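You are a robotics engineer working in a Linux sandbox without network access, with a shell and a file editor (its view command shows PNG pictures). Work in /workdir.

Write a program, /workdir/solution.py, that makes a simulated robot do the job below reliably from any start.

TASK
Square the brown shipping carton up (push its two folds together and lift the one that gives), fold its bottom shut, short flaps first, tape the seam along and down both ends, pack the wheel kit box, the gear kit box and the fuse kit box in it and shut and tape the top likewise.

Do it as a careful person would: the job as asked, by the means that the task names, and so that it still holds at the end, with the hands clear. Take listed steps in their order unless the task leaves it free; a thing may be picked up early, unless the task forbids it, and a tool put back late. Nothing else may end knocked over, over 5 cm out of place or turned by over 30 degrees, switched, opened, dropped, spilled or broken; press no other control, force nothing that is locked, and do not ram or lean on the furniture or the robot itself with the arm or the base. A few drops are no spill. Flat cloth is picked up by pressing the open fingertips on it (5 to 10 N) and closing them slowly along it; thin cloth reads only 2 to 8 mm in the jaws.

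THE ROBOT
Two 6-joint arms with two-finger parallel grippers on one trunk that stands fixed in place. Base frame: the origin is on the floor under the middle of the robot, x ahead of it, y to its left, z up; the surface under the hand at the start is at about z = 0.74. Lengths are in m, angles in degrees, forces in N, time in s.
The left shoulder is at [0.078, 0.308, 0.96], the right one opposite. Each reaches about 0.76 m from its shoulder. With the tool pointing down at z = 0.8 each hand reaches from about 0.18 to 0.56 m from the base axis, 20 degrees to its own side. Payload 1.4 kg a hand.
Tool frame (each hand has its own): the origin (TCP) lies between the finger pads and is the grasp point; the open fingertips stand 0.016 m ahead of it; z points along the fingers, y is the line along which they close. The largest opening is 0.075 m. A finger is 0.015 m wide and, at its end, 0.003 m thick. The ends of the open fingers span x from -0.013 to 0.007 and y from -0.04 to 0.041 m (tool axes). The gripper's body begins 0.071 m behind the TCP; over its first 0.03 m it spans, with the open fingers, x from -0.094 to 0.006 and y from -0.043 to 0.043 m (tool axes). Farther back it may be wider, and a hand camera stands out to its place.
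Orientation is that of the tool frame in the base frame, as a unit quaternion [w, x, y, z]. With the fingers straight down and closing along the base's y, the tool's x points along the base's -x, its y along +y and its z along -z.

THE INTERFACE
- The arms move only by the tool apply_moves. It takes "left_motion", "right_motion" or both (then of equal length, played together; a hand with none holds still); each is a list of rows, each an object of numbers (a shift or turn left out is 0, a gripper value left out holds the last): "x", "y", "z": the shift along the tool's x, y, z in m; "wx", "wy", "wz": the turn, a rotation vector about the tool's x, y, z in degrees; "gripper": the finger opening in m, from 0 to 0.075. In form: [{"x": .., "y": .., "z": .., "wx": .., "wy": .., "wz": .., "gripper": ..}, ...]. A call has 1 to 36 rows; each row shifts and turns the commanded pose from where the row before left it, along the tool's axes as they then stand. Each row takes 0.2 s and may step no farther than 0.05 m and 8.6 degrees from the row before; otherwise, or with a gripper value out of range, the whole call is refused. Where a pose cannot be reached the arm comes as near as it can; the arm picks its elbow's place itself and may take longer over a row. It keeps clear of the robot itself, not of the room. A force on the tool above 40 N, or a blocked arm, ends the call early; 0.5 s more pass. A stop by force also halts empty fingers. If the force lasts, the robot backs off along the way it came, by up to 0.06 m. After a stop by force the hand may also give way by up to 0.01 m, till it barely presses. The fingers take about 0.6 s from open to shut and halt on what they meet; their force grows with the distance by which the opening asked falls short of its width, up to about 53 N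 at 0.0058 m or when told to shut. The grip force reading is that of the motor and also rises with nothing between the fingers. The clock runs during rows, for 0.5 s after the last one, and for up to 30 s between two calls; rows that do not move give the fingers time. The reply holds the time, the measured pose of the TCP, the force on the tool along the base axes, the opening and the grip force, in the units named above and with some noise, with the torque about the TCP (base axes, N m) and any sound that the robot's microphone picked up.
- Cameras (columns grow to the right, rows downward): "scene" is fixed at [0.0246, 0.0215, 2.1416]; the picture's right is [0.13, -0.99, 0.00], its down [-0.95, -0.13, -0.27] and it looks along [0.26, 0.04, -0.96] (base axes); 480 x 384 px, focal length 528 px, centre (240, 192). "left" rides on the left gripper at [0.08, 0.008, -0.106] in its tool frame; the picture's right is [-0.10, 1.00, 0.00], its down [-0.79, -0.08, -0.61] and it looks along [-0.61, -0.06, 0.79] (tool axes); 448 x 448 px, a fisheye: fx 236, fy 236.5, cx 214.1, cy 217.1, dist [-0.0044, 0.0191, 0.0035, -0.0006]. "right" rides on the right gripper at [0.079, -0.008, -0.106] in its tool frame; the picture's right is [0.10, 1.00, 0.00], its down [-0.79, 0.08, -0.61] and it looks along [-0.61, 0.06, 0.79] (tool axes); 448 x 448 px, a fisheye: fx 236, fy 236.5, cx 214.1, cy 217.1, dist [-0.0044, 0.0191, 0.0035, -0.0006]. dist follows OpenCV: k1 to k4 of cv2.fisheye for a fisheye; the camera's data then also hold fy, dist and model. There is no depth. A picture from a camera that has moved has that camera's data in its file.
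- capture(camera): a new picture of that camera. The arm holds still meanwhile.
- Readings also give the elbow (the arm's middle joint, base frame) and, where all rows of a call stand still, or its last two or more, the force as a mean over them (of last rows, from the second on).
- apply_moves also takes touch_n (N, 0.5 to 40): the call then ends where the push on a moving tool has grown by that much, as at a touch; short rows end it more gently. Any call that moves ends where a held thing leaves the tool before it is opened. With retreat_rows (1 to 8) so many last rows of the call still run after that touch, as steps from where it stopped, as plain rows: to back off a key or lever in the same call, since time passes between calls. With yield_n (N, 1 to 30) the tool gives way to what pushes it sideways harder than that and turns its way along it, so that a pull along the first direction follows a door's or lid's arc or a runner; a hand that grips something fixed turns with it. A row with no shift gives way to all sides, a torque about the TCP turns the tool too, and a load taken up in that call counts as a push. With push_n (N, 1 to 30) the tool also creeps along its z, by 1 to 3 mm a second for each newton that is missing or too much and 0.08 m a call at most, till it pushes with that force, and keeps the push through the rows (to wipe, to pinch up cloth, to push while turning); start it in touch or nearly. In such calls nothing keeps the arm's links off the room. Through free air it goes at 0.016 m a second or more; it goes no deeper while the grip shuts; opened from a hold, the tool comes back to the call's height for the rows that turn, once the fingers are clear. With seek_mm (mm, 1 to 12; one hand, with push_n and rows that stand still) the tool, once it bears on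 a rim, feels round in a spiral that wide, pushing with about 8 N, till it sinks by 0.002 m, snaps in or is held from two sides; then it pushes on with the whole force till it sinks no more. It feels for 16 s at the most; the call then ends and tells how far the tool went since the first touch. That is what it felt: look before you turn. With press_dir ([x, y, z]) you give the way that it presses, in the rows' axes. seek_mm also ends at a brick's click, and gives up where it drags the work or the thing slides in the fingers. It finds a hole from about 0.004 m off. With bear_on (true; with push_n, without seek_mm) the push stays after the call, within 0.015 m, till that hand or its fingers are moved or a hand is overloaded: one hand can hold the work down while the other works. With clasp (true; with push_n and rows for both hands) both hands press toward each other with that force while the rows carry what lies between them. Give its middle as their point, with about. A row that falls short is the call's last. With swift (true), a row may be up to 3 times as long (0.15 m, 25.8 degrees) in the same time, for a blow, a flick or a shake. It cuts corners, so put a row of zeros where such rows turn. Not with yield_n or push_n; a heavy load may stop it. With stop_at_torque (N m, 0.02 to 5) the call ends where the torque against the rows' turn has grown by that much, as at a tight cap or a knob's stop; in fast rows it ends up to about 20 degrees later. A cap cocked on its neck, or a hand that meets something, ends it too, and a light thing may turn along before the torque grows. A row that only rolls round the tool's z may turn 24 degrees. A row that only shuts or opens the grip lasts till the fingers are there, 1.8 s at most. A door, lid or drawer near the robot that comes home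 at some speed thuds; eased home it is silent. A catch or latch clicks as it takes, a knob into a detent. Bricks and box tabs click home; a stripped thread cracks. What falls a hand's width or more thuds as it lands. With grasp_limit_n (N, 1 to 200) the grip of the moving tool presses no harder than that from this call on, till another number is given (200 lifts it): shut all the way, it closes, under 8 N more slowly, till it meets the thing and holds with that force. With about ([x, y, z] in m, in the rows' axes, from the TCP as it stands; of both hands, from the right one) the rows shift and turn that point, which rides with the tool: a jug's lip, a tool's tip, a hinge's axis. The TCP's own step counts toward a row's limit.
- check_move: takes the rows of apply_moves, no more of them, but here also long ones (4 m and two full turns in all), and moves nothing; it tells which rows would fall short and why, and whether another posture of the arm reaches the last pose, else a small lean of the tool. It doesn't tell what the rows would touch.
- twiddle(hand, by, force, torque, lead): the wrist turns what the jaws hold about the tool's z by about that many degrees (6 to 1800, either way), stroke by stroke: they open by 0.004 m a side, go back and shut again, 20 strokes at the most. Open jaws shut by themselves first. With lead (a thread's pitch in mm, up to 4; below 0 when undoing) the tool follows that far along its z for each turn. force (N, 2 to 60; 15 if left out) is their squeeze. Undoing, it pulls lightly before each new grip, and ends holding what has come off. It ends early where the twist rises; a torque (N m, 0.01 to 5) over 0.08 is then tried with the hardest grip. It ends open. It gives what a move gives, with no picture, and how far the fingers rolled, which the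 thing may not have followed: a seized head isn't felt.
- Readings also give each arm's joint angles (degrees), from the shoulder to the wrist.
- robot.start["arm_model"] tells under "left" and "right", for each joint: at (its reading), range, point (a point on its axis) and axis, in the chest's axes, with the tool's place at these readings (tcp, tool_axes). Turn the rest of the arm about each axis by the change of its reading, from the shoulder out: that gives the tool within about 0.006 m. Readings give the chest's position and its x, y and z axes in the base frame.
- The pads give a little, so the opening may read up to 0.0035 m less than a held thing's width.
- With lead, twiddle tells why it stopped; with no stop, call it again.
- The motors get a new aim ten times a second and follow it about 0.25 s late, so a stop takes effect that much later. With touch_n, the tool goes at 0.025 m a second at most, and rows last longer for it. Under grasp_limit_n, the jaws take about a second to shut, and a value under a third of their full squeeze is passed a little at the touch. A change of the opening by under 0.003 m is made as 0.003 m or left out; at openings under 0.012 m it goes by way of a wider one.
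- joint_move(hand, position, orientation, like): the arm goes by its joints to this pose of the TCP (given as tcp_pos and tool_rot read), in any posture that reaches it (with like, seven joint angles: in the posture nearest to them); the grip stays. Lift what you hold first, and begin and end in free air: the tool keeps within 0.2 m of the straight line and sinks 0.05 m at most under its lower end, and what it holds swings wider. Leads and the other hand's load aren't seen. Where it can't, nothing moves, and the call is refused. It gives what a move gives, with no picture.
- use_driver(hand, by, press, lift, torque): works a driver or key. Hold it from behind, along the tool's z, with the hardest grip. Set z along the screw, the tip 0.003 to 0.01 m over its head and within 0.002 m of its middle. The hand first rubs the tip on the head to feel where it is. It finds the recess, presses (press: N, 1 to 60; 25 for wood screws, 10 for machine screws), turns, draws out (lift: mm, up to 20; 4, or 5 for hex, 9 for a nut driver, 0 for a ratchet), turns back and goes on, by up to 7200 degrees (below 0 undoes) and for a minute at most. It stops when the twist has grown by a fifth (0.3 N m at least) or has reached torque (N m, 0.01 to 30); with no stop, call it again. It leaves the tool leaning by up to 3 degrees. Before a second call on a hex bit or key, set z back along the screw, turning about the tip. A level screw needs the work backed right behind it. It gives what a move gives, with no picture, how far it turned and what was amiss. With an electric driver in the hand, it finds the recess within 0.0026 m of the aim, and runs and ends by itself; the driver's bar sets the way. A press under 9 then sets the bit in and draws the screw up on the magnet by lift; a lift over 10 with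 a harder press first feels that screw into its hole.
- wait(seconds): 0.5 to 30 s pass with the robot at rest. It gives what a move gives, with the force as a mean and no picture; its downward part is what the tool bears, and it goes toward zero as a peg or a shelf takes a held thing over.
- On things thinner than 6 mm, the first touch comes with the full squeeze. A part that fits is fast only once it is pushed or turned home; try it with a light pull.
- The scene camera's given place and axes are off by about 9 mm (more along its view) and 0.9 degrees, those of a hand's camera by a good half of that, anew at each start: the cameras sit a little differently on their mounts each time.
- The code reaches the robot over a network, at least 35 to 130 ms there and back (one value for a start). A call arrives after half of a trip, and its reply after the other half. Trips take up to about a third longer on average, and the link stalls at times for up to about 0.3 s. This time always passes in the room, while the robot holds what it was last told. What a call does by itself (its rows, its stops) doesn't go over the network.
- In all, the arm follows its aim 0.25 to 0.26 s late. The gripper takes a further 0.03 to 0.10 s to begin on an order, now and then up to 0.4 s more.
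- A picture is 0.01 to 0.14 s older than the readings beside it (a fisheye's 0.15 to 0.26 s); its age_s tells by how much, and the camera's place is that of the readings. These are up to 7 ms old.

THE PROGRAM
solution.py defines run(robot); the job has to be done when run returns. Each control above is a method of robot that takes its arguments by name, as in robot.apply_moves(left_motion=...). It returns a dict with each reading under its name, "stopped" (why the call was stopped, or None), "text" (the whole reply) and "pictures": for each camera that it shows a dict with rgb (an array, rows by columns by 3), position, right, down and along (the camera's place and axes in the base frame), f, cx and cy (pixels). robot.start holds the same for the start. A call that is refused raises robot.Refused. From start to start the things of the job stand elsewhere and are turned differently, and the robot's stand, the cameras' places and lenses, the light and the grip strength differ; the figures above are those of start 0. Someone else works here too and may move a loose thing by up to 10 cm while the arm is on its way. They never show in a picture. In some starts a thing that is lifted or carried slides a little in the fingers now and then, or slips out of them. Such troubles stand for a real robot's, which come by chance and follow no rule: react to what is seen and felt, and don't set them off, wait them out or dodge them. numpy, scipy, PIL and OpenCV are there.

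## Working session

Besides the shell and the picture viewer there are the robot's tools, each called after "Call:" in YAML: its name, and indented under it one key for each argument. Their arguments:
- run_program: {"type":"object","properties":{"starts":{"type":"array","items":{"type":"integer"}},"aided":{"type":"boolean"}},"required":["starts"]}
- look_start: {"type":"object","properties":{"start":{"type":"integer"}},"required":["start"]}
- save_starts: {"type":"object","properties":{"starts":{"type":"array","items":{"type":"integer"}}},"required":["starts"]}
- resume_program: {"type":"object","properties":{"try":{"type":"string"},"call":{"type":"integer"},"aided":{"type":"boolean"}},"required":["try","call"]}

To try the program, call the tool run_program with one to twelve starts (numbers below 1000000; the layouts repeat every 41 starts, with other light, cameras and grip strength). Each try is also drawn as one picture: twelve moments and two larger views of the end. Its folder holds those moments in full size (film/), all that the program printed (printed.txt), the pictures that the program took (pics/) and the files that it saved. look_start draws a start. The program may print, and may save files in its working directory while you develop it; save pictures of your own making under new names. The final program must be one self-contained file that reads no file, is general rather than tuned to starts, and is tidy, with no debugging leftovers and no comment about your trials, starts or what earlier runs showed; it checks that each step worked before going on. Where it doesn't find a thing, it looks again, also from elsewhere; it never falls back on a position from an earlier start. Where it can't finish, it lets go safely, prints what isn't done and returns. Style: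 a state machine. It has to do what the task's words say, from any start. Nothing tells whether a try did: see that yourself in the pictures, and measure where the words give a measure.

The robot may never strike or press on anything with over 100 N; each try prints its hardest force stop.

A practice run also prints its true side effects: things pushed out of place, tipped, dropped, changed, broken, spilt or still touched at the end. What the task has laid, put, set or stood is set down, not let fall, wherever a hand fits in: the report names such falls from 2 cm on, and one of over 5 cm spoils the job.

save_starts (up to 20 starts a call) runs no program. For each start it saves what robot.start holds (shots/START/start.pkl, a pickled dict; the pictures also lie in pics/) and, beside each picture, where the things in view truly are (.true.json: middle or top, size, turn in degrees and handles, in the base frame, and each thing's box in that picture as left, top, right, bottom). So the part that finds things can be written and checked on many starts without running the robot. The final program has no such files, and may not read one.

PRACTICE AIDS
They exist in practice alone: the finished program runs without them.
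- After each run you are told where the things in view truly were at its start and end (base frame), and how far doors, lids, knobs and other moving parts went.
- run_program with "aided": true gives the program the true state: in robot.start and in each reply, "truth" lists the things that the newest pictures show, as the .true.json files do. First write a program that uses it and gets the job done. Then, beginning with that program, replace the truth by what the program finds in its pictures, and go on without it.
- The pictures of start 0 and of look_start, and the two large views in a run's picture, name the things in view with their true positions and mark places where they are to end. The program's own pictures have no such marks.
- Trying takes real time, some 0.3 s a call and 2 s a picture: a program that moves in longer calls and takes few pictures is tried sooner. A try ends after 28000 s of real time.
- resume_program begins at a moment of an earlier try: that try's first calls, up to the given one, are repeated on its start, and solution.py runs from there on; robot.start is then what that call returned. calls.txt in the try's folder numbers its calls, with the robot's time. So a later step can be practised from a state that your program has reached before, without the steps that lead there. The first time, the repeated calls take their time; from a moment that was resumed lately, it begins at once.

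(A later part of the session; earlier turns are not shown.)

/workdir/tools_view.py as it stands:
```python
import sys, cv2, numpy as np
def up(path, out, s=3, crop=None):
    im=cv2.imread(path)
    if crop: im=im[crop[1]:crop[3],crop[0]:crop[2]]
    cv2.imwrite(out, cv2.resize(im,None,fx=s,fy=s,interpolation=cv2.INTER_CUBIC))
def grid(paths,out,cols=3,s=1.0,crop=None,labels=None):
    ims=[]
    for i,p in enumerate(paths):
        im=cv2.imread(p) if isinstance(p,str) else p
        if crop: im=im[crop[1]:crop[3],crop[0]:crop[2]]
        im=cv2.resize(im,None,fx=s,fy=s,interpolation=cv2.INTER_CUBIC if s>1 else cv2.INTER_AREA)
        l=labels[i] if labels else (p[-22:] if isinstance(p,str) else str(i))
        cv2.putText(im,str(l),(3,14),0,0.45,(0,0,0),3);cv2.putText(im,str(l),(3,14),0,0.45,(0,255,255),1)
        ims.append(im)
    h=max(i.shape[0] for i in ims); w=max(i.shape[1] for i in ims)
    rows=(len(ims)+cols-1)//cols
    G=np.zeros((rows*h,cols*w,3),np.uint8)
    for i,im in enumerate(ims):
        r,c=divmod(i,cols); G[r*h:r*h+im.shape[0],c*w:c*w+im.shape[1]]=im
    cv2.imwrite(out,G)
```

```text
truly, parts that move: brown shipping carton back wall turns from 90 (shut) to 0 (open) degrees: 178 at the start, 45 to 178 on the way, 90.7 at the end; brown shipping carton back top flap turns from 90 (shut) to 0 (open) degrees: 0 at the start, -1.7 to 90.3 on the way, 90.3 at the end; brown shipping carton back bottom flap turns from 90 (shut) to 0 (open) degrees: 0 at the start, 0 to 90.6 on the way, 90 at the end; brown shipping carton front top flap turns from 90 (shut) to 0 (open) degrees: 0 at the start, -1.5 to 90.3 on the way, 90.3 at the end; brown shipping carton left wall turns from 90 (shut) to 0 (open) degrees: 2 at the start, 2 to 135 on the way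, 89.3 at the end; brown shipping carton front bottom flap turns from 90 (shut) to 0 (open) degrees: 0 at the start, 0 to 90.5 on the way, 90 at the end; brown shipping carton left top flap turns from 90 (shut) to 0 (open) degrees: 0 at the start, 0 to 146.3 on the way, 90.1 at the end; brown shipping carton left bottom flap turns from 90 (shut) to 0 (open) degrees: 0 at the start, 0 to 163.3 on the way, 89.7 at the end

start 256: the program ran to its end; ended at 1184 s after 503 calls; force stops 0; side effects: none; picture: runs/094_start256/film.png
truly, at the start (base frame, m): wheel kit box middle [0.475, 0.285, 0.765], turned -90.0 degrees; brown shipping carton inside top [0.473, -0.099, 0.818], turned -79.0 degrees; gear kit box middle [0.567, 0.285, 0.768], turned -90.0 degrees; fuse kit box middle [0.387, 0.285, 0.762], turned -90.0 degrees; brown shipping carton left bottom flap middle [0.427, -0.072, 0.748], turned to 0.0 degrees (shut 90.0, open 0.0); brown shipping carton front bottom flap middle [0.429, -0.107, 0.742], turned to 0.0 degrees (shut 90.0, open 0.0); brown shipping carton left wall middle [0.51, -0.056, 0.748], turned to 2.0 degrees (shut 90.0, open 0.0); brown shipping carton back bottom flap middle [0.457, -0.254, 0.751], turned to 0.0 degrees (shut 90.0, open 0.0); order board middle [0.475, 0.285, 0.744], turned -90.0 degrees; brown shipping carton back wall middle [0.544, -0.238, 0.751], turned to 178.0 degrees (shut 90.0, open 0.0); brown shipping carton left top flap middle [0.593, -0.04, 0.748], turned to 0.0 degrees (shut 90.0, open 0.0); brown shipping carton front top flap middle [0.604, -0.074, 0.742], turned to 0.0 degrees (shut 90.0, open 0.0); brown shipping carton back top flap middle [0.632, -0.221, 0.751], turned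 to 0.0 degrees (shut 90.0, open 0.0); oak board middle [0.4, 0.54, 0.865], turned -90.0 degrees
truly, at the end (base frame, m): brown shipping carton middle [0.499, -0.089, 0.792], turned -47.0 degrees; brown shipping carton left top flap middle [0.394, -0.087, 0.839], turned to 90.0 degrees (shut 90.0, open 0.0); brown shipping carton back top flap middle [0.416, -0.168, 0.843], turned to 90.3 degrees (shut 90.0, open 0.0); brown shipping carton front top flap middle [0.471, -0.114, 0.843], turned to 90.3 degrees (shut 90.0, open 0.0); brown shipping carton right top flap middle [0.493, -0.196, 0.839], turned to 90.0 degrees (shut 90.0, open 0.0); brown shipping carton left wall middle [0.368, -0.059, 0.792], turned to 89.2 degrees (shut 90.0, open 0.0); brown shipping carton back wall middle [0.387, -0.194, 0.792], turned to 90.8 degrees (shut 90.0, open 0.0); brown shipping carton right wall middle [0.519, -0.224, 0.792], turned to 89.2 degrees (shut 90.0, open 0.0); red tape gun middle [0.507, -0.444, 0.769], turned 3.0 degrees; order board middle [0.475, 0.285, 0.744], turned -90.0 degrees
truly, parts that move: brown shipping carton left bottom flap turns from 90 (shut) to 0 (open) degrees: 0 at the start, 0 to 162.4 on the way, 89.7 at the end; brown shipping carton front bottom flap turns from 90 (shut) to 0 (open) degrees: 0 at the start, 0 to 90.5 on the way, 90 at the end; brown shipping carton left wall turns from 90 (shut) to 0 (open) degrees: 2 at the start, 2 to 135 on the way, 89.2 at the end; brown shipping carton back bottom flap turns from 90 (shut) to 0 (open) degrees: 0 at the start, -1 to 90.5 on the way, 90 at the end; brown shipping carton back wall turns from 90 (shut) to 0 (open) degrees: 178 at the start, 45 to 178 on the way, 90.8 at the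 end; brown shipping carton left top flap turns from 90 (shut) to 0 (open) degrees: 0 at the start, 0 to 146.2 on the way, 90 at the end; brown shipping carton front top flap turns from 90 (shut) to 0 (open) degrees: 0 at the start, -2.2 to 90.3 on the way, 90.3 at the end; brown shipping carton back top flap turns from 90 (shut) to 0 (open) degrees: 0 at the start, -0.7 to 90.3 on the way, 90.3 at the end

start 258: the program ran to its end; ended at 1146 s after 503 calls; force stops 0; side effects: none; picture: runs/094_start258/film.png
truly, at the start (base frame, m): brown shipping carton middle [0.401, -0.076, 0.742], turned -100.0 degrees; wheel kit box middle [0.425, 0.285, 0.765], turned -90.0 degrees; brown shipping carton inside top [0.357, -0.069, 0.818], turned -100.0 degrees; gear kit box middle [0.517, 0.285, 0.768], turned -90.0 degrees; fuse kit box middle [0.337, 0.285, 0.762], turned -90.0 degrees; brown shipping carton front bottom flap middle [0.313, -0.061, 0.742], turned to 0.0 degrees (shut 90.0, open 0.0); brown shipping carton left bottom flap middle [0.323, -0.027, 0.748], turned to 0.0 degrees (shut 90.0, open 0.0); brown shipping carton left wall middle [0.406, -0.041, 0.748], turned to 2.0 degrees (shut 90.0, open 0.0); brown shipping carton back bottom flap middle [0.288, -0.209, 0.751], turned to 0.0 degrees (shut 90.0, open 0.0); order board middle [0.425, 0.285, 0.744], turned -90.0 degrees; brown shipping carton back wall middle [0.375, -0.224, 0.751], turned to 178.0 degrees (shut 90.0, open 0.0); brown shipping carton left top flap middle [0.49, -0.056, 0.748], turned to 0.0 degrees (shut 90.0, open 0.0); brown shipping carton front top flap middle [0.488, -0.091, 0.742], turned to 0.0 degrees (shut 90.0, open 0.0); brown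 shipping carton back top flap middle [0.463, -0.239, 0.751], turned to 0.0 degrees (shut 90.0, open 0.0); oak board middle [0.35, 0.54, 0.865], turned -90.0 degrees; sanding block middle [0.51, 0.5, 0.865], turned -90.0 degrees
truly, at the end (base frame, m): brown shipping carton middle [0.513, -0.081, 0.792], turned -48.0 degrees; brown shipping carton left top flap middle [0.408, -0.079, 0.839], turned to 90.0 degrees (shut 90.0, open 0.0); brown shipping carton back top flap middle [0.43, -0.16, 0.843], turned to 90.3 degrees (shut 90.0, open 0.0); brown shipping carton front top flap middle [0.485, -0.107, 0.843], turned to 90.3 degrees (shut 90.0, open 0.0); brown shipping carton right top flap middle [0.507, -0.188, 0.839], turned to 90.0 degrees (shut 90.0, open 0.0); brown shipping carton left wall middle [0.382, -0.051, 0.792], turned to 89.2 degrees (shut 90.0, open 0.0); brown shipping carton back wall middle [0.401, -0.186, 0.792], turned to 90.8 degrees (shut 90.0, open 0.0); brown shipping carton right wall middle [0.533, -0.216, 0.792], turned to 89.2 degrees (shut 90.0, open 0.0); carton leaflet middle [0.696, 0.107, 0.873], turned -91.0 degrees; red tape gun middle [0.49, -0.447, 0.769], turned 1.0 degrees; order board middle [0.425, 0.285, 0.744], turned -90.0 degrees
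truly, parts that move: brown shipping carton front bottom flap turns from 90 (shut) to 0 (open) degrees: 0 at the start, -1.3 to 90.5 on the way, 90 at the end; brown shipping carton left bottom flap turns from 90 (shut) to 0 (open) degrees: 0 at the start, 0 to 162.9 on the way, 89.7 at the end; brown shipping carton left wall turns from 90 (shut) to 0 (open) degrees: 2 at the start, 2 to 135 on the way, 89.2 at the end; brown shipping carton back bottom flap turns from 90 (shut) to 0 (open) degrees: 0 at the start, -2.5 to 90.5 on the way, 90 at the end; brown shipping carton back wall turns from 90 (shut) to 0 (open) degrees: 178 at the start, 45 to 178 on the way, 90.8 at the end; brown shipping carton left top flap turns from 90 (shut) to 0 (open) degrees: 0 at the start, 0 to 146.3 on the way, 90 at the end; brown shipping carton front top flap turns from 90 (shut) to 0 (open) degrees: 0 at the start, -1.8 to 90.3 on the way, 90.3 at the end; brown shipping carton back top flap turns from 90 (shut) to 0 (open) degrees: 0 at the start, -0.7 to 90.3 on the way, 90.3 at the end

start 259: the program ran to its end; ended at 1177 s after 515 calls; force stops 0; side effects: none; picture: runs/094_start259/film.png
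truly, at the start (base frame, m): brown shipping carton middle [0.521, -0.167, 0.742], turned -91.0 degrees; wheel kit box middle [0.525, 0.185, 0.765], turned -90.0 degrees; brown shipping carton inside top [0.476, -0.166, 0.818], turned -91.0 degrees; gear kit box middle [0.617, 0.185, 0.768], turned -90.0 degrees; fuse kit box middle [0.437, 0.185, 0.762], turned -90.0 degrees; oak board middle [0.45, 0.44, 0.865], turned -90.0 degrees; brown shipping carton left bottom flap middle [0.437, -0.13, 0.748], turned to 0.0 degrees (shut 90.0, open 0.0); brown shipping carton front bottom flap middle [0.432, -0.165, 0.742], turned to 0.0 degrees (shut 90.0, open 0.0); battery lead middle [0.544, 0.623, 0.854], turned -90.0 degrees; battery lead middle [0.58, 0.623, 0.854], turned -90.0 degrees; brown shipping carton left wall middle [0.521, -0.132, 0.748], turned to 2.0 degrees (shut 90.0, open 0.0); brown shipping carton back bottom flap middle [0.43, -0.315, 0.751], turned to 0.0 degrees (shut 90.0, open 0.0); sanding block middle [0.61, 0.4, 0.865], turned -90.0 degrees; brown shipping carton back wall middle [0.519, -0.317, 0.751], turned to 178.0 degrees (shut 90.0, open 0.0); brown shipping carton left top flap middle [0.606, -0.133, 0.748], turned to 0.0 degrees (shut 90.0, open 0.0); brown shipping carton front top flap middle [0.61, -0.168, 0.742], turned to 0.0 degrees (shut 90.0, open 0.0)
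truly, at the end (base frame, m): brown shipping carton middle [0.502, -0.096, 0.792], turned -49.0 degrees; brown shipping carton left top flap middle [0.397, -0.091, 0.834], turned to 97.2 degrees (shut 90.0, open 0.0); brown shipping carton back top flap middle [0.416, -0.173, 0.843], turned to 90.5 degrees (shut 90.0, open 0.0); brown shipping carton front top flap middle [0.473, -0.121, 0.843], turned to 90.6 degrees (shut 90.0, open 0.0); brown shipping carton left wall middle [0.372, -0.062, 0.792], turned to 89.2 degrees (shut 90.0, open 0.0); brown shipping carton right top flap middle [0.492, -0.203, 0.837], turned to 93.9 degrees (shut 90.0, open 0.0); brown shipping carton back wall middle [0.387, -0.198, 0.792], turned to 90.8 degrees (shut 90.0, open 0.0); brown shipping carton right wall middle [0.517, -0.232, 0.792], turned to 89.2 degrees (shut 90.0, open 0.0); order board middle [0.525, 0.185, 0.744], turned -90.0 degrees
truly, parts that move: brown shipping carton left bottom flap turns from 90 (shut) to 0 (open) degrees: 0 at the start, 0 to 162.9 on the way, 89.7 at the end; brown shipping carton front bottom flap turns from 90 (shut) to 0 (open) degrees: 0 at the start, -1.3 to 90.5 on the way, 90 at the end; brown shipping carton left wall turns from 90 (shut) to 0 (open) degrees: 2 at the start, 2 to 135 on the way, 89.2 at the end; brown shipping carton back bottom flap turns from 90 (shut) to 0 (open) degrees: 0 at the start, -1.9 to 90.5 on the way, 90 at the end; brown shipping carton back wall turns from 90 (shut) to 0 (open) degrees: 178 at the start, 45 to 178 on the way, 90.8 at the end; brown shipping carton left top flap turns from 90 (shut) to 0 (open) degrees: 0 at the start, 0 to 161 on the way, 97.2 at the end; brown shipping carton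 front top flap turns from 90 (shut) to 0 (open) degrees: 0 at the start, -0.9 to 90.6 on the way, 90.6 at the end; brown shipping carton back top flap turns from 90 (shut) to 0 (open) degrees: 0 at the start, -1.5 to 90.5 on the way, 90.5 at the end

start 261: the program ran to its end; ended at 1226 s after 528 calls; force stops 0; side effects: none; picture: runs/094_start261/film.png
truly, at the start (base frame, m): brown shipping carton middle [0.525, -0.11, 0.742], turned -90.0 degrees; wheel kit box middle [0.525, 0.235, 0.765], turned -90.0 degrees; brown shipping carton inside top [0.48, -0.11, 0.818], turned -90.0 degrees; gear kit box middle [0.617, 0.235, 0.768], turned -90.0 degrees; fuse kit box middle [0.437, 0.235, 0.762], turned -90.0 degrees; oak board middle [0.45, 0.49, 0.865], turned -90.0 degrees; brown shipping carton left bottom flap middle [0.44, -0.075, 0.748], turned to 0.0 degrees (shut 90.0, open 0.0); brown shipping carton front bottom flap middle [0.436, -0.11, 0.742], turned to 0.0 degrees (shut 90.0, open 0.0); brown shipping carton back bottom flap middle [0.436, -0.26, 0.751], turned to 0.0 degrees (shut 90.0, open 0.0); brown shipping carton left wall middle [0.525, -0.075, 0.748], turned to 2.0 degrees (shut 90.0, open 0.0); brown shipping carton back wall middle [0.525, -0.26, 0.751], turned to 178.0 degrees (shut 90.0, open 0.0); brown shipping carton left top flap middle [0.61, -0.075, 0.748], turned to 0.0 degrees (shut 90.0, open 0.0); brown shipping carton front top flap middle [0.614, -0.11, 0.742], turned to 0.0 degrees (shut 90.0, open 0.0); battery lead middle [0.544, 0.673, 0.854], turned -90.0 degrees; sanding block middle [0.61, 0.45, 0.865], turned -90.0 degrees; brown shipping carton back top flap middle [0.614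, -0.26, 0.751], turned to 0.0 degrees (shut 90.0, open 0.0)
truly, at the end (base frame, m): brown shipping carton middle [0.495, -0.093, 0.792], turned -48.0 degrees; brown shipping carton left top flap middle [0.389, -0.09, 0.839], turned to 90.0 degrees (shut 90.0, open 0.0); brown shipping carton back top flap middle [0.41, -0.172, 0.843], turned to 90.3 degrees (shut 90.0, open 0.0); brown shipping carton front top flap middle [0.466, -0.119, 0.843], turned to 90.3 degrees (shut 90.0, open 0.0); brown shipping carton left wall middle [0.363, -0.062, 0.792], turned to 89.3 degrees (shut 90.0, open 0.0); brown shipping carton right top flap middle [0.487, -0.2, 0.839], turned to 90.0 degrees (shut 90.0, open 0.0); brown shipping carton back wall middle [0.382, -0.198, 0.792], turned to 90.7 degrees (shut 90.0, open 0.0); brown shipping carton right wall middle [0.513, -0.229, 0.792], turned to 89.3 degrees (shut 90.0, open 0.0); order board middle [0.525, 0.235, 0.744], turned -90.0 degrees; red tape gun middle [0.521, -0.479, 0.769], turned 8.0 degrees
truly, parts that move: brown shipping carton left bottom flap turns from 90 (shut) to 0 (open) degrees: 0 at the start, 0 to 162.8 on the way, 89.7 at the end; brown shipping carton front bottom flap turns from 90 (shut) to 0 (open) degrees: 0 at the start, 0 to 90.5 on the way, 90 at the end; brown shipping carton back bottom flap turns from 90 (shut) to 0 (open) degrees: 0 at the start, -5 to 90.5 on the way, 90 at the end; brown shipping carton left wall turns from 90 (shut) to 0 (open) degrees: 2 at the start, 2 to 135 on the way, 89.3 at the end; brown shipping carton back wall turns from 90 (shut) to 0 (open) degrees: 178 at the start, 45 to 178 on the way, 90.7 at the end; brown shipping carton left top flap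 turns from 90 (shut) to 0 (open) degrees: 0 at the start, -0.4 to 146.2 on the way, 90 at the end; brown shipping carton front top flap turns from 90 (shut) to 0 (open) degrees: 0 at the start, -1 to 90.3 on the way, 90.3 at the end; brown shipping carton back top flap turns from 90 (shut) to 0 (open) degrees: 0 at the start, -1.5 to 90.3 on the way, 90.3 at the end
tape: stopped in row 6 (right hand): the held thing left the tool; the commanded pose is now the measured one

start 263: the program ran to its end; ended at 1161 s after 506 calls; force stops 0; side effects: none; picture: runs/094_start263/film.png
truly, at the start (base frame, m): brown shipping carton middle [0.485, -0.179, 0.742], turned -81.0 degrees; wheel kit box middle [0.475, 0.185, 0.765], turned -90.0 degrees; brown shipping carton inside top [0.441, -0.186, 0.818], turned -81.0 degrees; gear kit box middle [0.567, 0.185, 0.768], turned -90.0 degrees; fuse kit box middle [0.387, 0.185, 0.762], turned -90.0 degrees; oak board middle [0.4, 0.44, 0.865], turned -90.0 degrees; brown shipping carton front bottom flap middle [0.397, -0.193, 0.742], turned to 0.0 degrees (shut 90.0, open 0.0); brown shipping carton left bottom flap middle [0.395, -0.157, 0.748], turned to 0.0 degrees (shut 90.0, open 0.0); brown shipping carton back bottom flap middle [0.421, -0.341, 0.751], turned to 0.0 degrees (shut 90.0, open 0.0); brown shipping carton left wall middle [0.479, -0.144, 0.748], turned to 2.0 degrees (shut 90.0, open 0.0); brown shipping carton back wall middle [0.508, -0.327, 0.751], turned to 178.0 degrees (shut 90.0, open 0.0); battery lead middle [0.494, 0.623, 0.854], turned -90.0 degrees; brown shipping carton left top flap middle [0.563, -0.131, 0.748], turned to 0.0 degrees (shut 90.0, open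 0.0); sanding block middle [0.56, 0.4, 0.865], turned -90.0 degrees; brown shipping carton front top flap middle [0.573, -0.165, 0.742], turned to 0.0 degrees (shut 90.0, open 0.0); brown shipping carton back top flap middle [0.596, -0.313, 0.751], turned to 0.0 degrees (shut 90.0, open 0.0)
truly, at the end (base frame, m): brown shipping carton middle [0.511, -0.083, 0.792], turned -48.0 degrees; brown shipping carton left top flap middle [0.406, -0.081, 0.839], turned to 90.3 degrees (shut 90.0, open 0.0); brown shipping carton back top flap middle [0.427, -0.162, 0.843], turned to 90.3 degrees (shut 90.0, open 0.0); brown shipping carton front top flap middle [0.483, -0.109, 0.843], turned to 90.3 degrees (shut 90.0, open 0.0); brown shipping carton left wall middle [0.38, -0.053, 0.792], turned to 89.2 degrees (shut 90.0, open 0.0); brown shipping carton right top flap middle [0.504, -0.19, 0.839], turned to 90.1 degrees (shut 90.0, open 0.0); brown shipping carton back wall middle [0.399, -0.188, 0.792], turned to 90.8 degrees (shut 90.0, open 0.0); brown shipping carton right wall middle [0.53, -0.218, 0.792], turned to 89.2 degrees (shut 90.0, open 0.0); order board middle [0.475, 0.185, 0.744], turned -90.0 degrees; carton leaflet middle [0.739, 0.002, 0.873], turned -87.0 degrees
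truly, parts that move: brown shipping carton front bottom flap turns from 90 (shut) to 0 (open) degrees: 0 at the start, 0 to 90.5 on the way, 90 at the end; brown shipping carton left bottom flap turns from 90 (shut) to 0 (open) degrees: 0 at the start, 0 to 162.6 on the way, 89.7 at the end; brown shipping carton back bottom flap turns from 90 (shut) to 0 (open) degrees: 0 at the start, -2.9 to 90.6 on the way, 90 at the end; brown shipping carton left wall turns from 90 (shut) to 0 (open) degrees: 2 at the start, 2 to 135 on the way, 89.2 at the end; brown shipping carton back wall turns from 90 (shut) to 0 (open) degrees: 178 at the start, 45 to 178 on the way, 90.8 at the end; brown shipping carton left top flap turns from 90 (shut) to 0 (open) degrees: 0 at the start, 0 to 146.3 on the way, 90.3 at the end; brown shipping carton front top flap turns from 90 (shut) to 0 (open) degrees: 0 at the start, -3.2 to 90.3 on the way, 90.3 at the end; brown shipping carton back top flap turns from 90 (shut) to 0 (open) degrees: 0 at the start, -1.5 to 90.3 on the way, 90.3 at the end

start 264: the program ran to its end; ended at 1435 s after 600 calls; force stops 0; side effects: none; picture: runs/094_start264/film.png
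truly, at the start (base frame, m): brown shipping carton middle [0.523, -0.147, 0.742], turned -87.0 degrees; wheel kit box middle [0.525, 0.185, 0.765], turned -90.0 degrees; brown shipping carton inside top [0.479, -0.15, 0.818], turned -87.0 degrees; gear kit box middle [0.617, 0.185, 0.768], turned -90.0 degrees; fuse kit box middle [0.437, 0.185, 0.762], turned -90.0 degrees; brown shipping carton left bottom flap middle [0.437, -0.117, 0.748], turned to 0.0 degrees (shut 90.0, open 0.0); brown shipping carton front bottom flap middle [0.435, -0.152, 0.742], turned to 0.0 degrees (shut 90.0, open 0.0); order board middle [0.525, 0.185, 0.744], turned -90.0 degrees; brown shipping carton left wall middle [0.521, -0.112, 0.748], turned to 2.0 degrees (shut 90.0, open 0.0); oak board middle [0.45, 0.44, 0.865], turned -90.0 degrees; brown shipping carton back bottom flap middle [0.443, -0.302, 0.751], turned to 0.0 degrees (shut 90.0, open 0.0); brown shipping carton back wall middle [0.532, -0.297, 0.751], turned to 178.0 degrees (shut 90.0, open 0.0); sanding block middle [0.61, 0.4, 0.865], turned -90.0 degrees; brown shipping carton left top flap middle [0.606, -0.107, 0.748], turned to 0.0 degrees (shut 90.0, open 0.0); brown shipping carton front top flap middle [0.612, -0.142, 0.742], turned to 0.0 degrees (shut 90.0, open 0.0); brown shipping carton back top flap middle [0.621, -0.292, 0.751], turned to 0.0 degrees (shut 90.0, open 0.0)
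truly, at the end (base frame, m): brown shipping carton middle [0.507, -0.099, 0.792], turned -49.0 degrees; brown shipping carton left top flap middle [0.401, -0.094, 0.839], turned to 90.0 degrees (shut 90.0, open 0.0); brown shipping carton back top flap middle [0.42, -0.175, 0.843], turned to 90.3 degrees (shut 90.0, open 0.0); brown shipping carton front top flap middle [0.478, -0.124, 0.843], turned to 90.3 degrees (shut 90.0, open 0.0); brown shipping carton left wall middle [0.376, -0.065, 0.792], turned to 89.6 degrees (shut 90.0, open 0.0); brown shipping carton right top flap middle [0.497, -0.205, 0.839], turned to 90.0 degrees (shut 90.0, open 0.0); brown shipping carton back wall middle [0.391, -0.2, 0.792], turned to 90.4 degrees (shut 90.0, open 0.0); brown shipping carton right wall middle [0.522, -0.234, 0.792], turned to 89.6 degrees (shut 90.0, open 0.0); order board middle [0.525, 0.185, 0.744], turned -90.0 degrees
truly, parts that move: brown shipping carton left bottom flap turns from 90 (shut) to 0 (open) degrees: 0 at the start, 0 to 163.4 on the way, 89.7 at the end; brown shipping carton front bottom flap turns from 90 (shut) to 0 (open) degrees: 0 at the start, -1.5 to 90.5 on the way, 90 at the end; brown shipping carton left wall turns from 90 (shut) to 0 (open) degrees: 2 at the start, 2 to 135 on the way, 89.6 at the end; brown shipping carton back bottom flap turns from 90 (shut) to 0 (open) degrees: 0 at the start, -4.3 to 90.5 on the way, 90 at the end; brown shipping carton back wall turns from 90 (shut) to 0 (open) degrees: 178 at the start, 45 to 178 on the way, 90.4 at the end; brown shipping carton left top flap turns from 90 (shut) to 0 (open) degrees: 0 at the start, 0 to 146.2 on the way, 90 at the end; brown shipping carton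 front top flap turns from 90 (shut) to 0 (open) degrees: 0 at the start, -0.8 to 90.3 on the way, 90.3 at the end; brown shipping carton back top flap turns from 90 (shut) to 0 (open) degrees: 0 at the start, -1.9 to 90.3 on the way, 90.3 at the end
pack: the fuse kit box is no longer where it was
tape: stopped in row 9 (right hand): the held thing left the tool; the commanded pose is now the measured one
tape: the tape gun is no longer where it was
```

```bash
cd /workdir; export OMP_NUM_THREADS=1; cat check.py; cat check2.py; python check.py 094; python check2.py 094; cat lg.sh cl.py
```

```text
"""check.py RUN: the two inspection pictures of every inspection of unaided runs"""
import sys,glob,cv2,numpy as np
from tools_view import grid
out=[];lab=[]
for d in sorted(glob.glob('runs/%s*'%sys.argv[1])):
    P=[p for p in sorted(glob.glob(d+'/pics/*.png'),key=lambda p:int(p.split('/')[-1].split('_')[0])) if not p.split('/')[-1].startswith('000')]
    C=[l.split()[-1] for l in open(d+'/calls.txt')]; idx=[i for i,c in enumerate(C) if c=='capture']; assert len(idx)==len(P),(d,len(idx),len(P))
    for k in range(2,len(P)-1):
        if 'left' in P[k] and 'right' in P[k+1] and idx[k+1]-idx[k]==2 and idx[k-1]-idx[k-2]==1:
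            a,b=(cv2.imread(p)[c[0]:c[1],c[2]:c[3]][::-1,::-1] for p,c in zip(P[k:k+2],((15,185,135,325),(15,185,135,325))))
            out.append(np.hstack([a,b])); lab.append('%s #%d'%(d.split('start')[1],idx[k]))
grid(out,'v/a.png',4,s=float(sys.argv[2]) if len(sys.argv)>2 else 1.0,labels=lab)
"""check2.py RUN: the look pictures just before the top is folded"""
import sys,glob,cv2,numpy as np
from tools_view import grid
out=[];lab=[]
for d in sorted(glob.glob('runs/%s*'%sys.argv[1])):
    P=[p for p in sorted(glob.glob(d+'/pics/*.png'),key=lambda p:int(p.split('/')[-1].split('_')[0])) if not p.split('/')[-1].startswith('000')]
    C=[l.split()[-1] for l in open(d+'/calls.txt')]; idx=[i for i,c in enumerate(C) if c=='capture']
    W=[i for i,c in enumerate(C) if c=='wait']; g=int(np.argmax(np.diff(W))); first=W[g+1]
    k=max(j for j,i in enumerate(idx) if i<first)
    ims=[cv2.imread(p)[30:200,125:315][::-1,::-1] for p in P[k-1:k+1]]
    ims=[(255*(im/255.)**0.65).astype(np.uint8) for im in ims]
    out.append(np.hstack(ims)); lab.append('%s #%d'%(d.split('start')[1],idx[k]))
grid(out,'v/b.png',3,s=1.35,labels=lab)
#!/bin/bash
# lg.sh RUN_startN [from-regex] : short gun log
sed -n "/${2:-.}/,\$p" runs/$1/log.txt | grep -v "hold_shut\|views_of\|withdraw\|r car\|== \|[fs] tap\|drag:[79]\|take:\|release\|lower\|tape:7" | awk '/ r tap/{r=$0; next} / c tap/{r=""} {if(r!="" && r!~/fit0.[5-9]/)print r; r=""; print}' | cut -c1-110
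"""cl.py RUN_startN a b : calls with durations and picture names"""
import glob,sys
d='runs/'+sys.argv[1]
P=[p.split('/')[-1][:-4] for p in sorted(glob.glob(d+'/pics/*.png'),key=lambda p:int(p.split('/')[-1].split('_')[0])) if not p.split('/')[-1].startswith('000')]
k=0; t0=0; out=[]
for l in (l.split() for l in open(d+'/calls.txt')):
    t=float(l[1]); n=int(l[0])
    if l[-1]=='capture': s=P[k]; k+=1
    else: s='%.1f'%(t-t0)+{'joint_move':'J','wait':'W'}.get(l[-1],'')
    t0=t
    if int(sys.argv[2])<=n<=int(sys.argv[3]): out.append('%d:%s'%(n,s))
print(' '.join(out))
```

View /workdir/v/a.png

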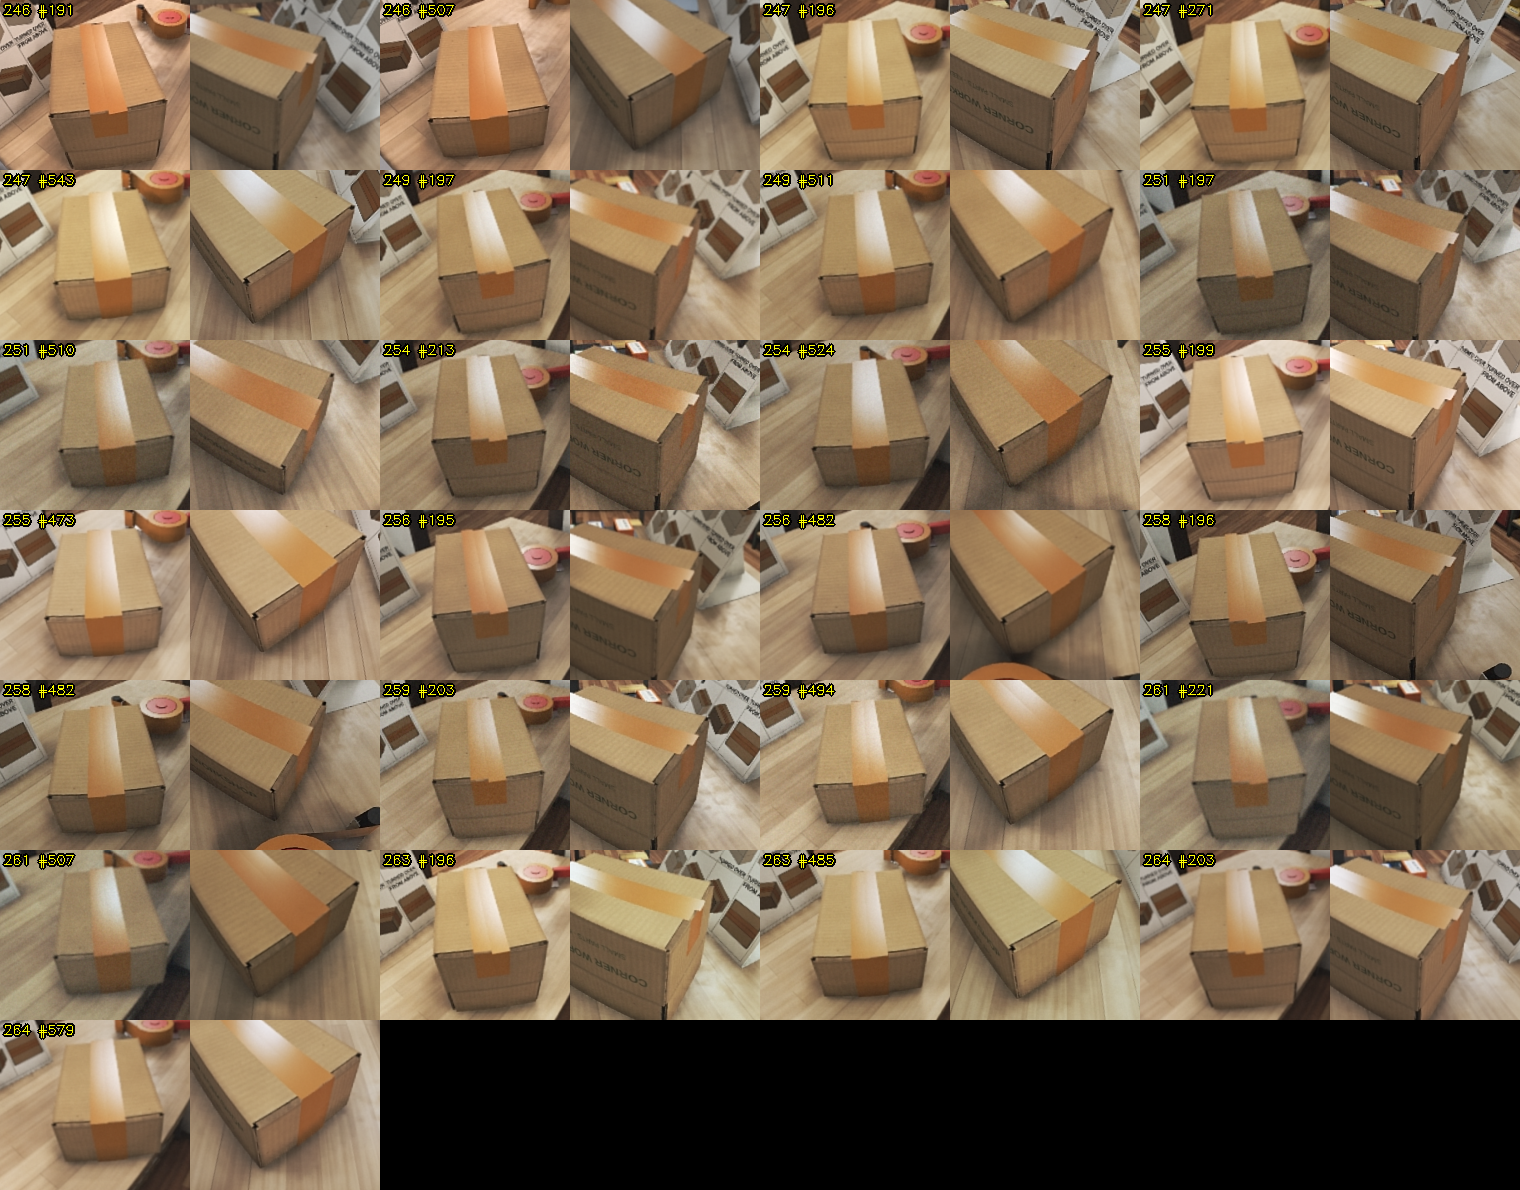

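View /workdir/v/b.png

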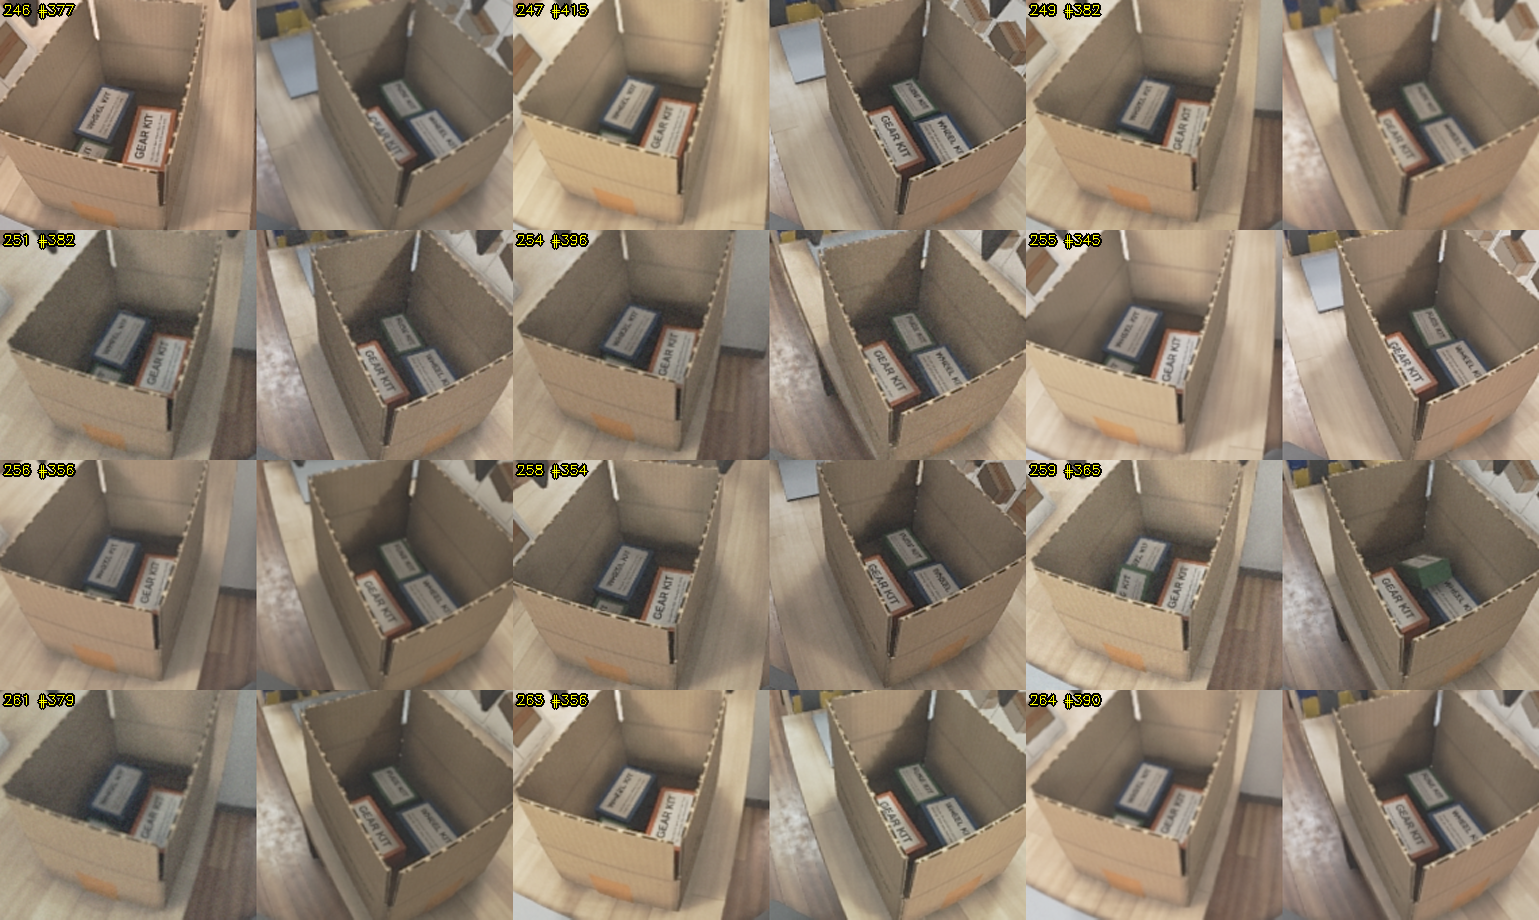

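View /workdir/runs/094_start246/film.png

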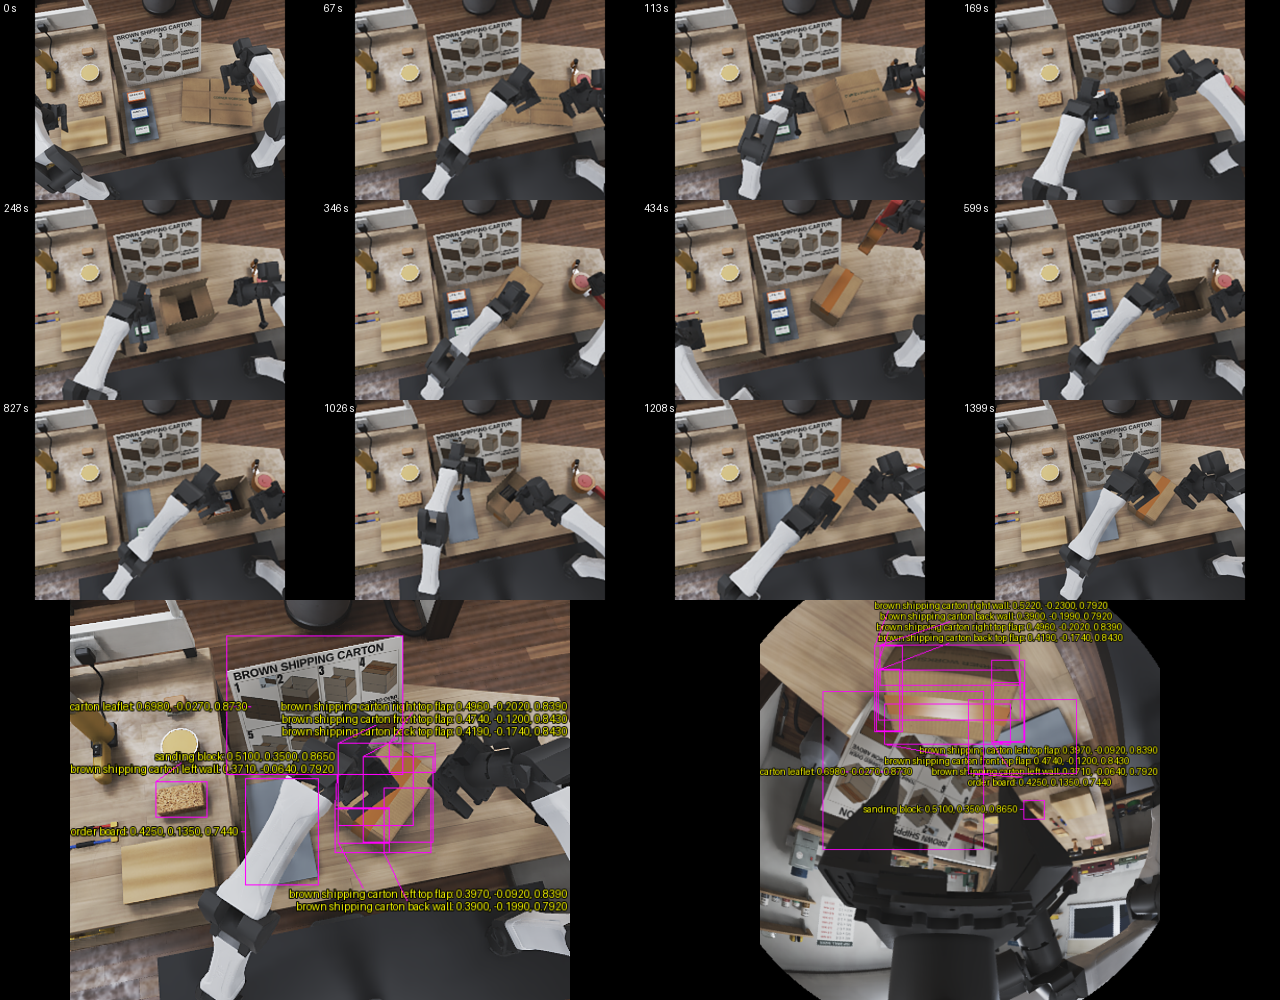

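```bash
cd /workdir; python cl.py 094_start246 470 580; echo; python cl.py 094_start259 295 368; echo; python cl.py 094_start254 280 400; cat tools_view.py; cat mk.sh; wc -l dev2.py; ls pt
```

```text
470:4.7 471:1.7 472:523_right 473:2.7 474:1.2 475:2.8 476:6.5 477:528_right 478:3.8 479:5.2 480:2.8 481:6.2 482:2.2 483:1.9 484:3.0 485:7.6 486:6.4 487:1.6 488:1.5 489:1.2 490:1.2 491:2.0 492:2.4 493:4.6 494:5.9 495:6.5 496:2.8 497:2.4 498:0.8J 499:0.8J 500:5.3 501:5.2 502:554_left 503:555_right 504:6.0 505:557_left 506:558_right 507:7.1 508:561_left 509:3.0 510:563_right 511:6.5 512:565_right 513:9.0 514:2.5 515:0.8J 516:0.8J 517:4.2 518:571_left 519:572_right 520:8.5 521:574_right 522:8.3 523:1.2 524:2.4 525:0.8J 526:0.8J 527:4.2 528:581_left 529:582_right 530:8.2 531:584_right 532:8.2 533:1.6 534:588_right 535:2.7 536:4.4 537:5.0 538:6.3 539:7.5 540:2.2 541:0.8J 542:0.8J 543:0.8 544:6.1 545:3.2 546:1.6 547:1.2 548:1.2 549:1.0 550:6.3 551:605_left 552:606_right 553:7.8 554:608_right 555:7.4 556:1.8 557:0.8J 558:0.8J 559:4.0 560:615_left 561:616_right 562:7.9 563:618_right 564:6.8 565:1.4 566:0.8J 567:0.8J 568:4.0 569:624_left 570:625_right 571:8.8 572:627_right 573:7.5 574:1.4 575:0.8J 576:0.8J 577:3.8 578:633_left 579:634_right

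295:2.2 296:338_left 297:2.7 298:1.7 299:4.6 300:0.7 301:1.6 302:1.7 303:1.2 304:1.5 305:3.4 306:4.2 307:350_right 308:2.4 309:2.1 310:353_right 311:2.7 312:1.9 313:4.6 314:3.0 315:0.9 316:1.4 317:1.5 318:0.9 319:1.2 320:1.7 321:5.4 322:366_left 323:367_right 324:0.9J 325:0.8J 326:7.4 327:3.2 328:372_left 329:3.3 330:2.1 331:375_left 332:2.7 333:2.5 334:3.0 335:0.7 336:1.6 337:1.5 338:1.1 339:1.6 340:3.2 341:4.3 342:387_right 343:2.4 344:2.1 345:390_right 346:2.7 347:2.3 348:4.6 349:2.9 350:1.0 351:1.8 352:1.5 353:1.0 354:1.2 355:1.7 356:5.5 357:403_left 358:404_right 359:8.6 360:1.7 361:4.5 362:4.1 363:1.8 364:3.3 365:411_left 366:412_right 367:7.6 368:1.8

280:1.6 281:3.3 282:4.6 283:326_right 284:2.5 285:2.2 286:329_right 287:2.8 288:1.8 289:4.9 290:3.0 291:1.0 292:1.5 293:1.6 294:1.3 295:1.4 296:1.9 297:5.4 298:342_left 299:343_right 300:7.2 301:3.4 302:346_left 303:3.6 304:2.3 305:349_left 306:2.9 307:2.2 308:5.0 309:1.0 310:1.7 311:1.0 312:1.4 313:1.6 314:3.4 315:4.9 316:361_right 317:2.5 318:2.2 319:364_right 320:2.9 321:2.0 322:4.8 323:3.1 324:1.2 325:1.4 326:2.2 327:1.0 328:1.2 329:1.8 330:5.5 331:377_left 332:378_right 333:19.6 334:380_left 335:381_right 336:31.4 337:2.9 338:385_left 339:386_right 340:20.1 341:388_left 342:389_right 343:32.8 344:392_left 345:393_right 346:20.8 347:395_left 348:396_right 349:32.9 350:399_left 351:400_right 352:9.2 353:2.5 354:403_right 355:5.9 356:405_left 357:406_right 358:6.8 359:3.5 360:409_left 361:3.5 362:2.2 363:412_left 364:2.8 365:2.4 366:2.6 367:0.8 368:1.6 369:1.1 370:1.2 371:1.6 372:3.2 373:5.1 374:424_right 375:2.3 376:2.2 377:427_right 378:2.7 379:2.4 380:4.6 381:3.1 382:1.0 383:1.4 384:2.2 385:1.3 386:1.2 387:1.8 388:5.5 389:439_left 390:440_right 391:6.9 392:1.8 393:6.5 394:1.8 395:3.3 396:447_left 397:448_right 398:7.4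 399:1.8 400:1.5
import sys, cv2, numpy as np
def up(path, out, s=3, crop=None):
    im=cv2.imread(path)
    if crop: im=im[crop[1]:crop[3],crop[0]:crop[2]]
    cv2.imwrite(out, cv2.resize(im,None,fx=s,fy=s,interpolation=cv2.INTER_CUBIC))
def grid(paths,out,cols=3,s=1.0,crop=None,labels=None):
    ims=[]
    for i,p in enumerate(paths):
        im=cv2.imread(p) if isinstance(p,str) else p
        if crop: im=im[crop[1]:crop[3],crop[0]:crop[2]]
        im=cv2.resize(im,None,fx=s,fy=s,interpolation=cv2.INTER_CUBIC if s>1 else cv2.INTER_AREA)
        l=labels[i] if labels else (p[-22:] if isinstance(p,str) else str(i))
        cv2.putText(im,str(l),(3,14),0,0.45,(0,0,0),3);cv2.putText(im,str(l),(3,14),0,0.45,(0,255,255),1)
        ims.append(im)
    h=max(i.shape[0] for i in ims); w=max(i.shape[1] for i in ims)
    rows=(len(ims)+cols-1)//cols
    G=np.zeros((rows*h,cols*w,3),np.uint8)
    for i,im in enumerate(ims):
        r,c=divmod(i,cols); G[r*h:r*h+im.shape[0],c*w:c*w+im.shape[1]]=im
    cv2.imwrite(out,G)
#!/bin/bash
# mk.sh "dict(opts)" [ck.pkl,ck.pkl] [patch.py]  -> dev solution.py
(cat src/?_*.py dev2.py; echo "OPT = ${1:-{\}}"; echo "CHECKPOINT = ["; for c in ${2//,/ }; do echo "'$(base64 -w0 $c)',"; done; echo "]"; [ -n "$3" ] && cat $3) > solution.py
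python3 -c "exec(open('solution.py').read())"; date
180 dev2.py
drop.py
far.py
p1.py
p2.py
probe.py
split.py
stow.py
```

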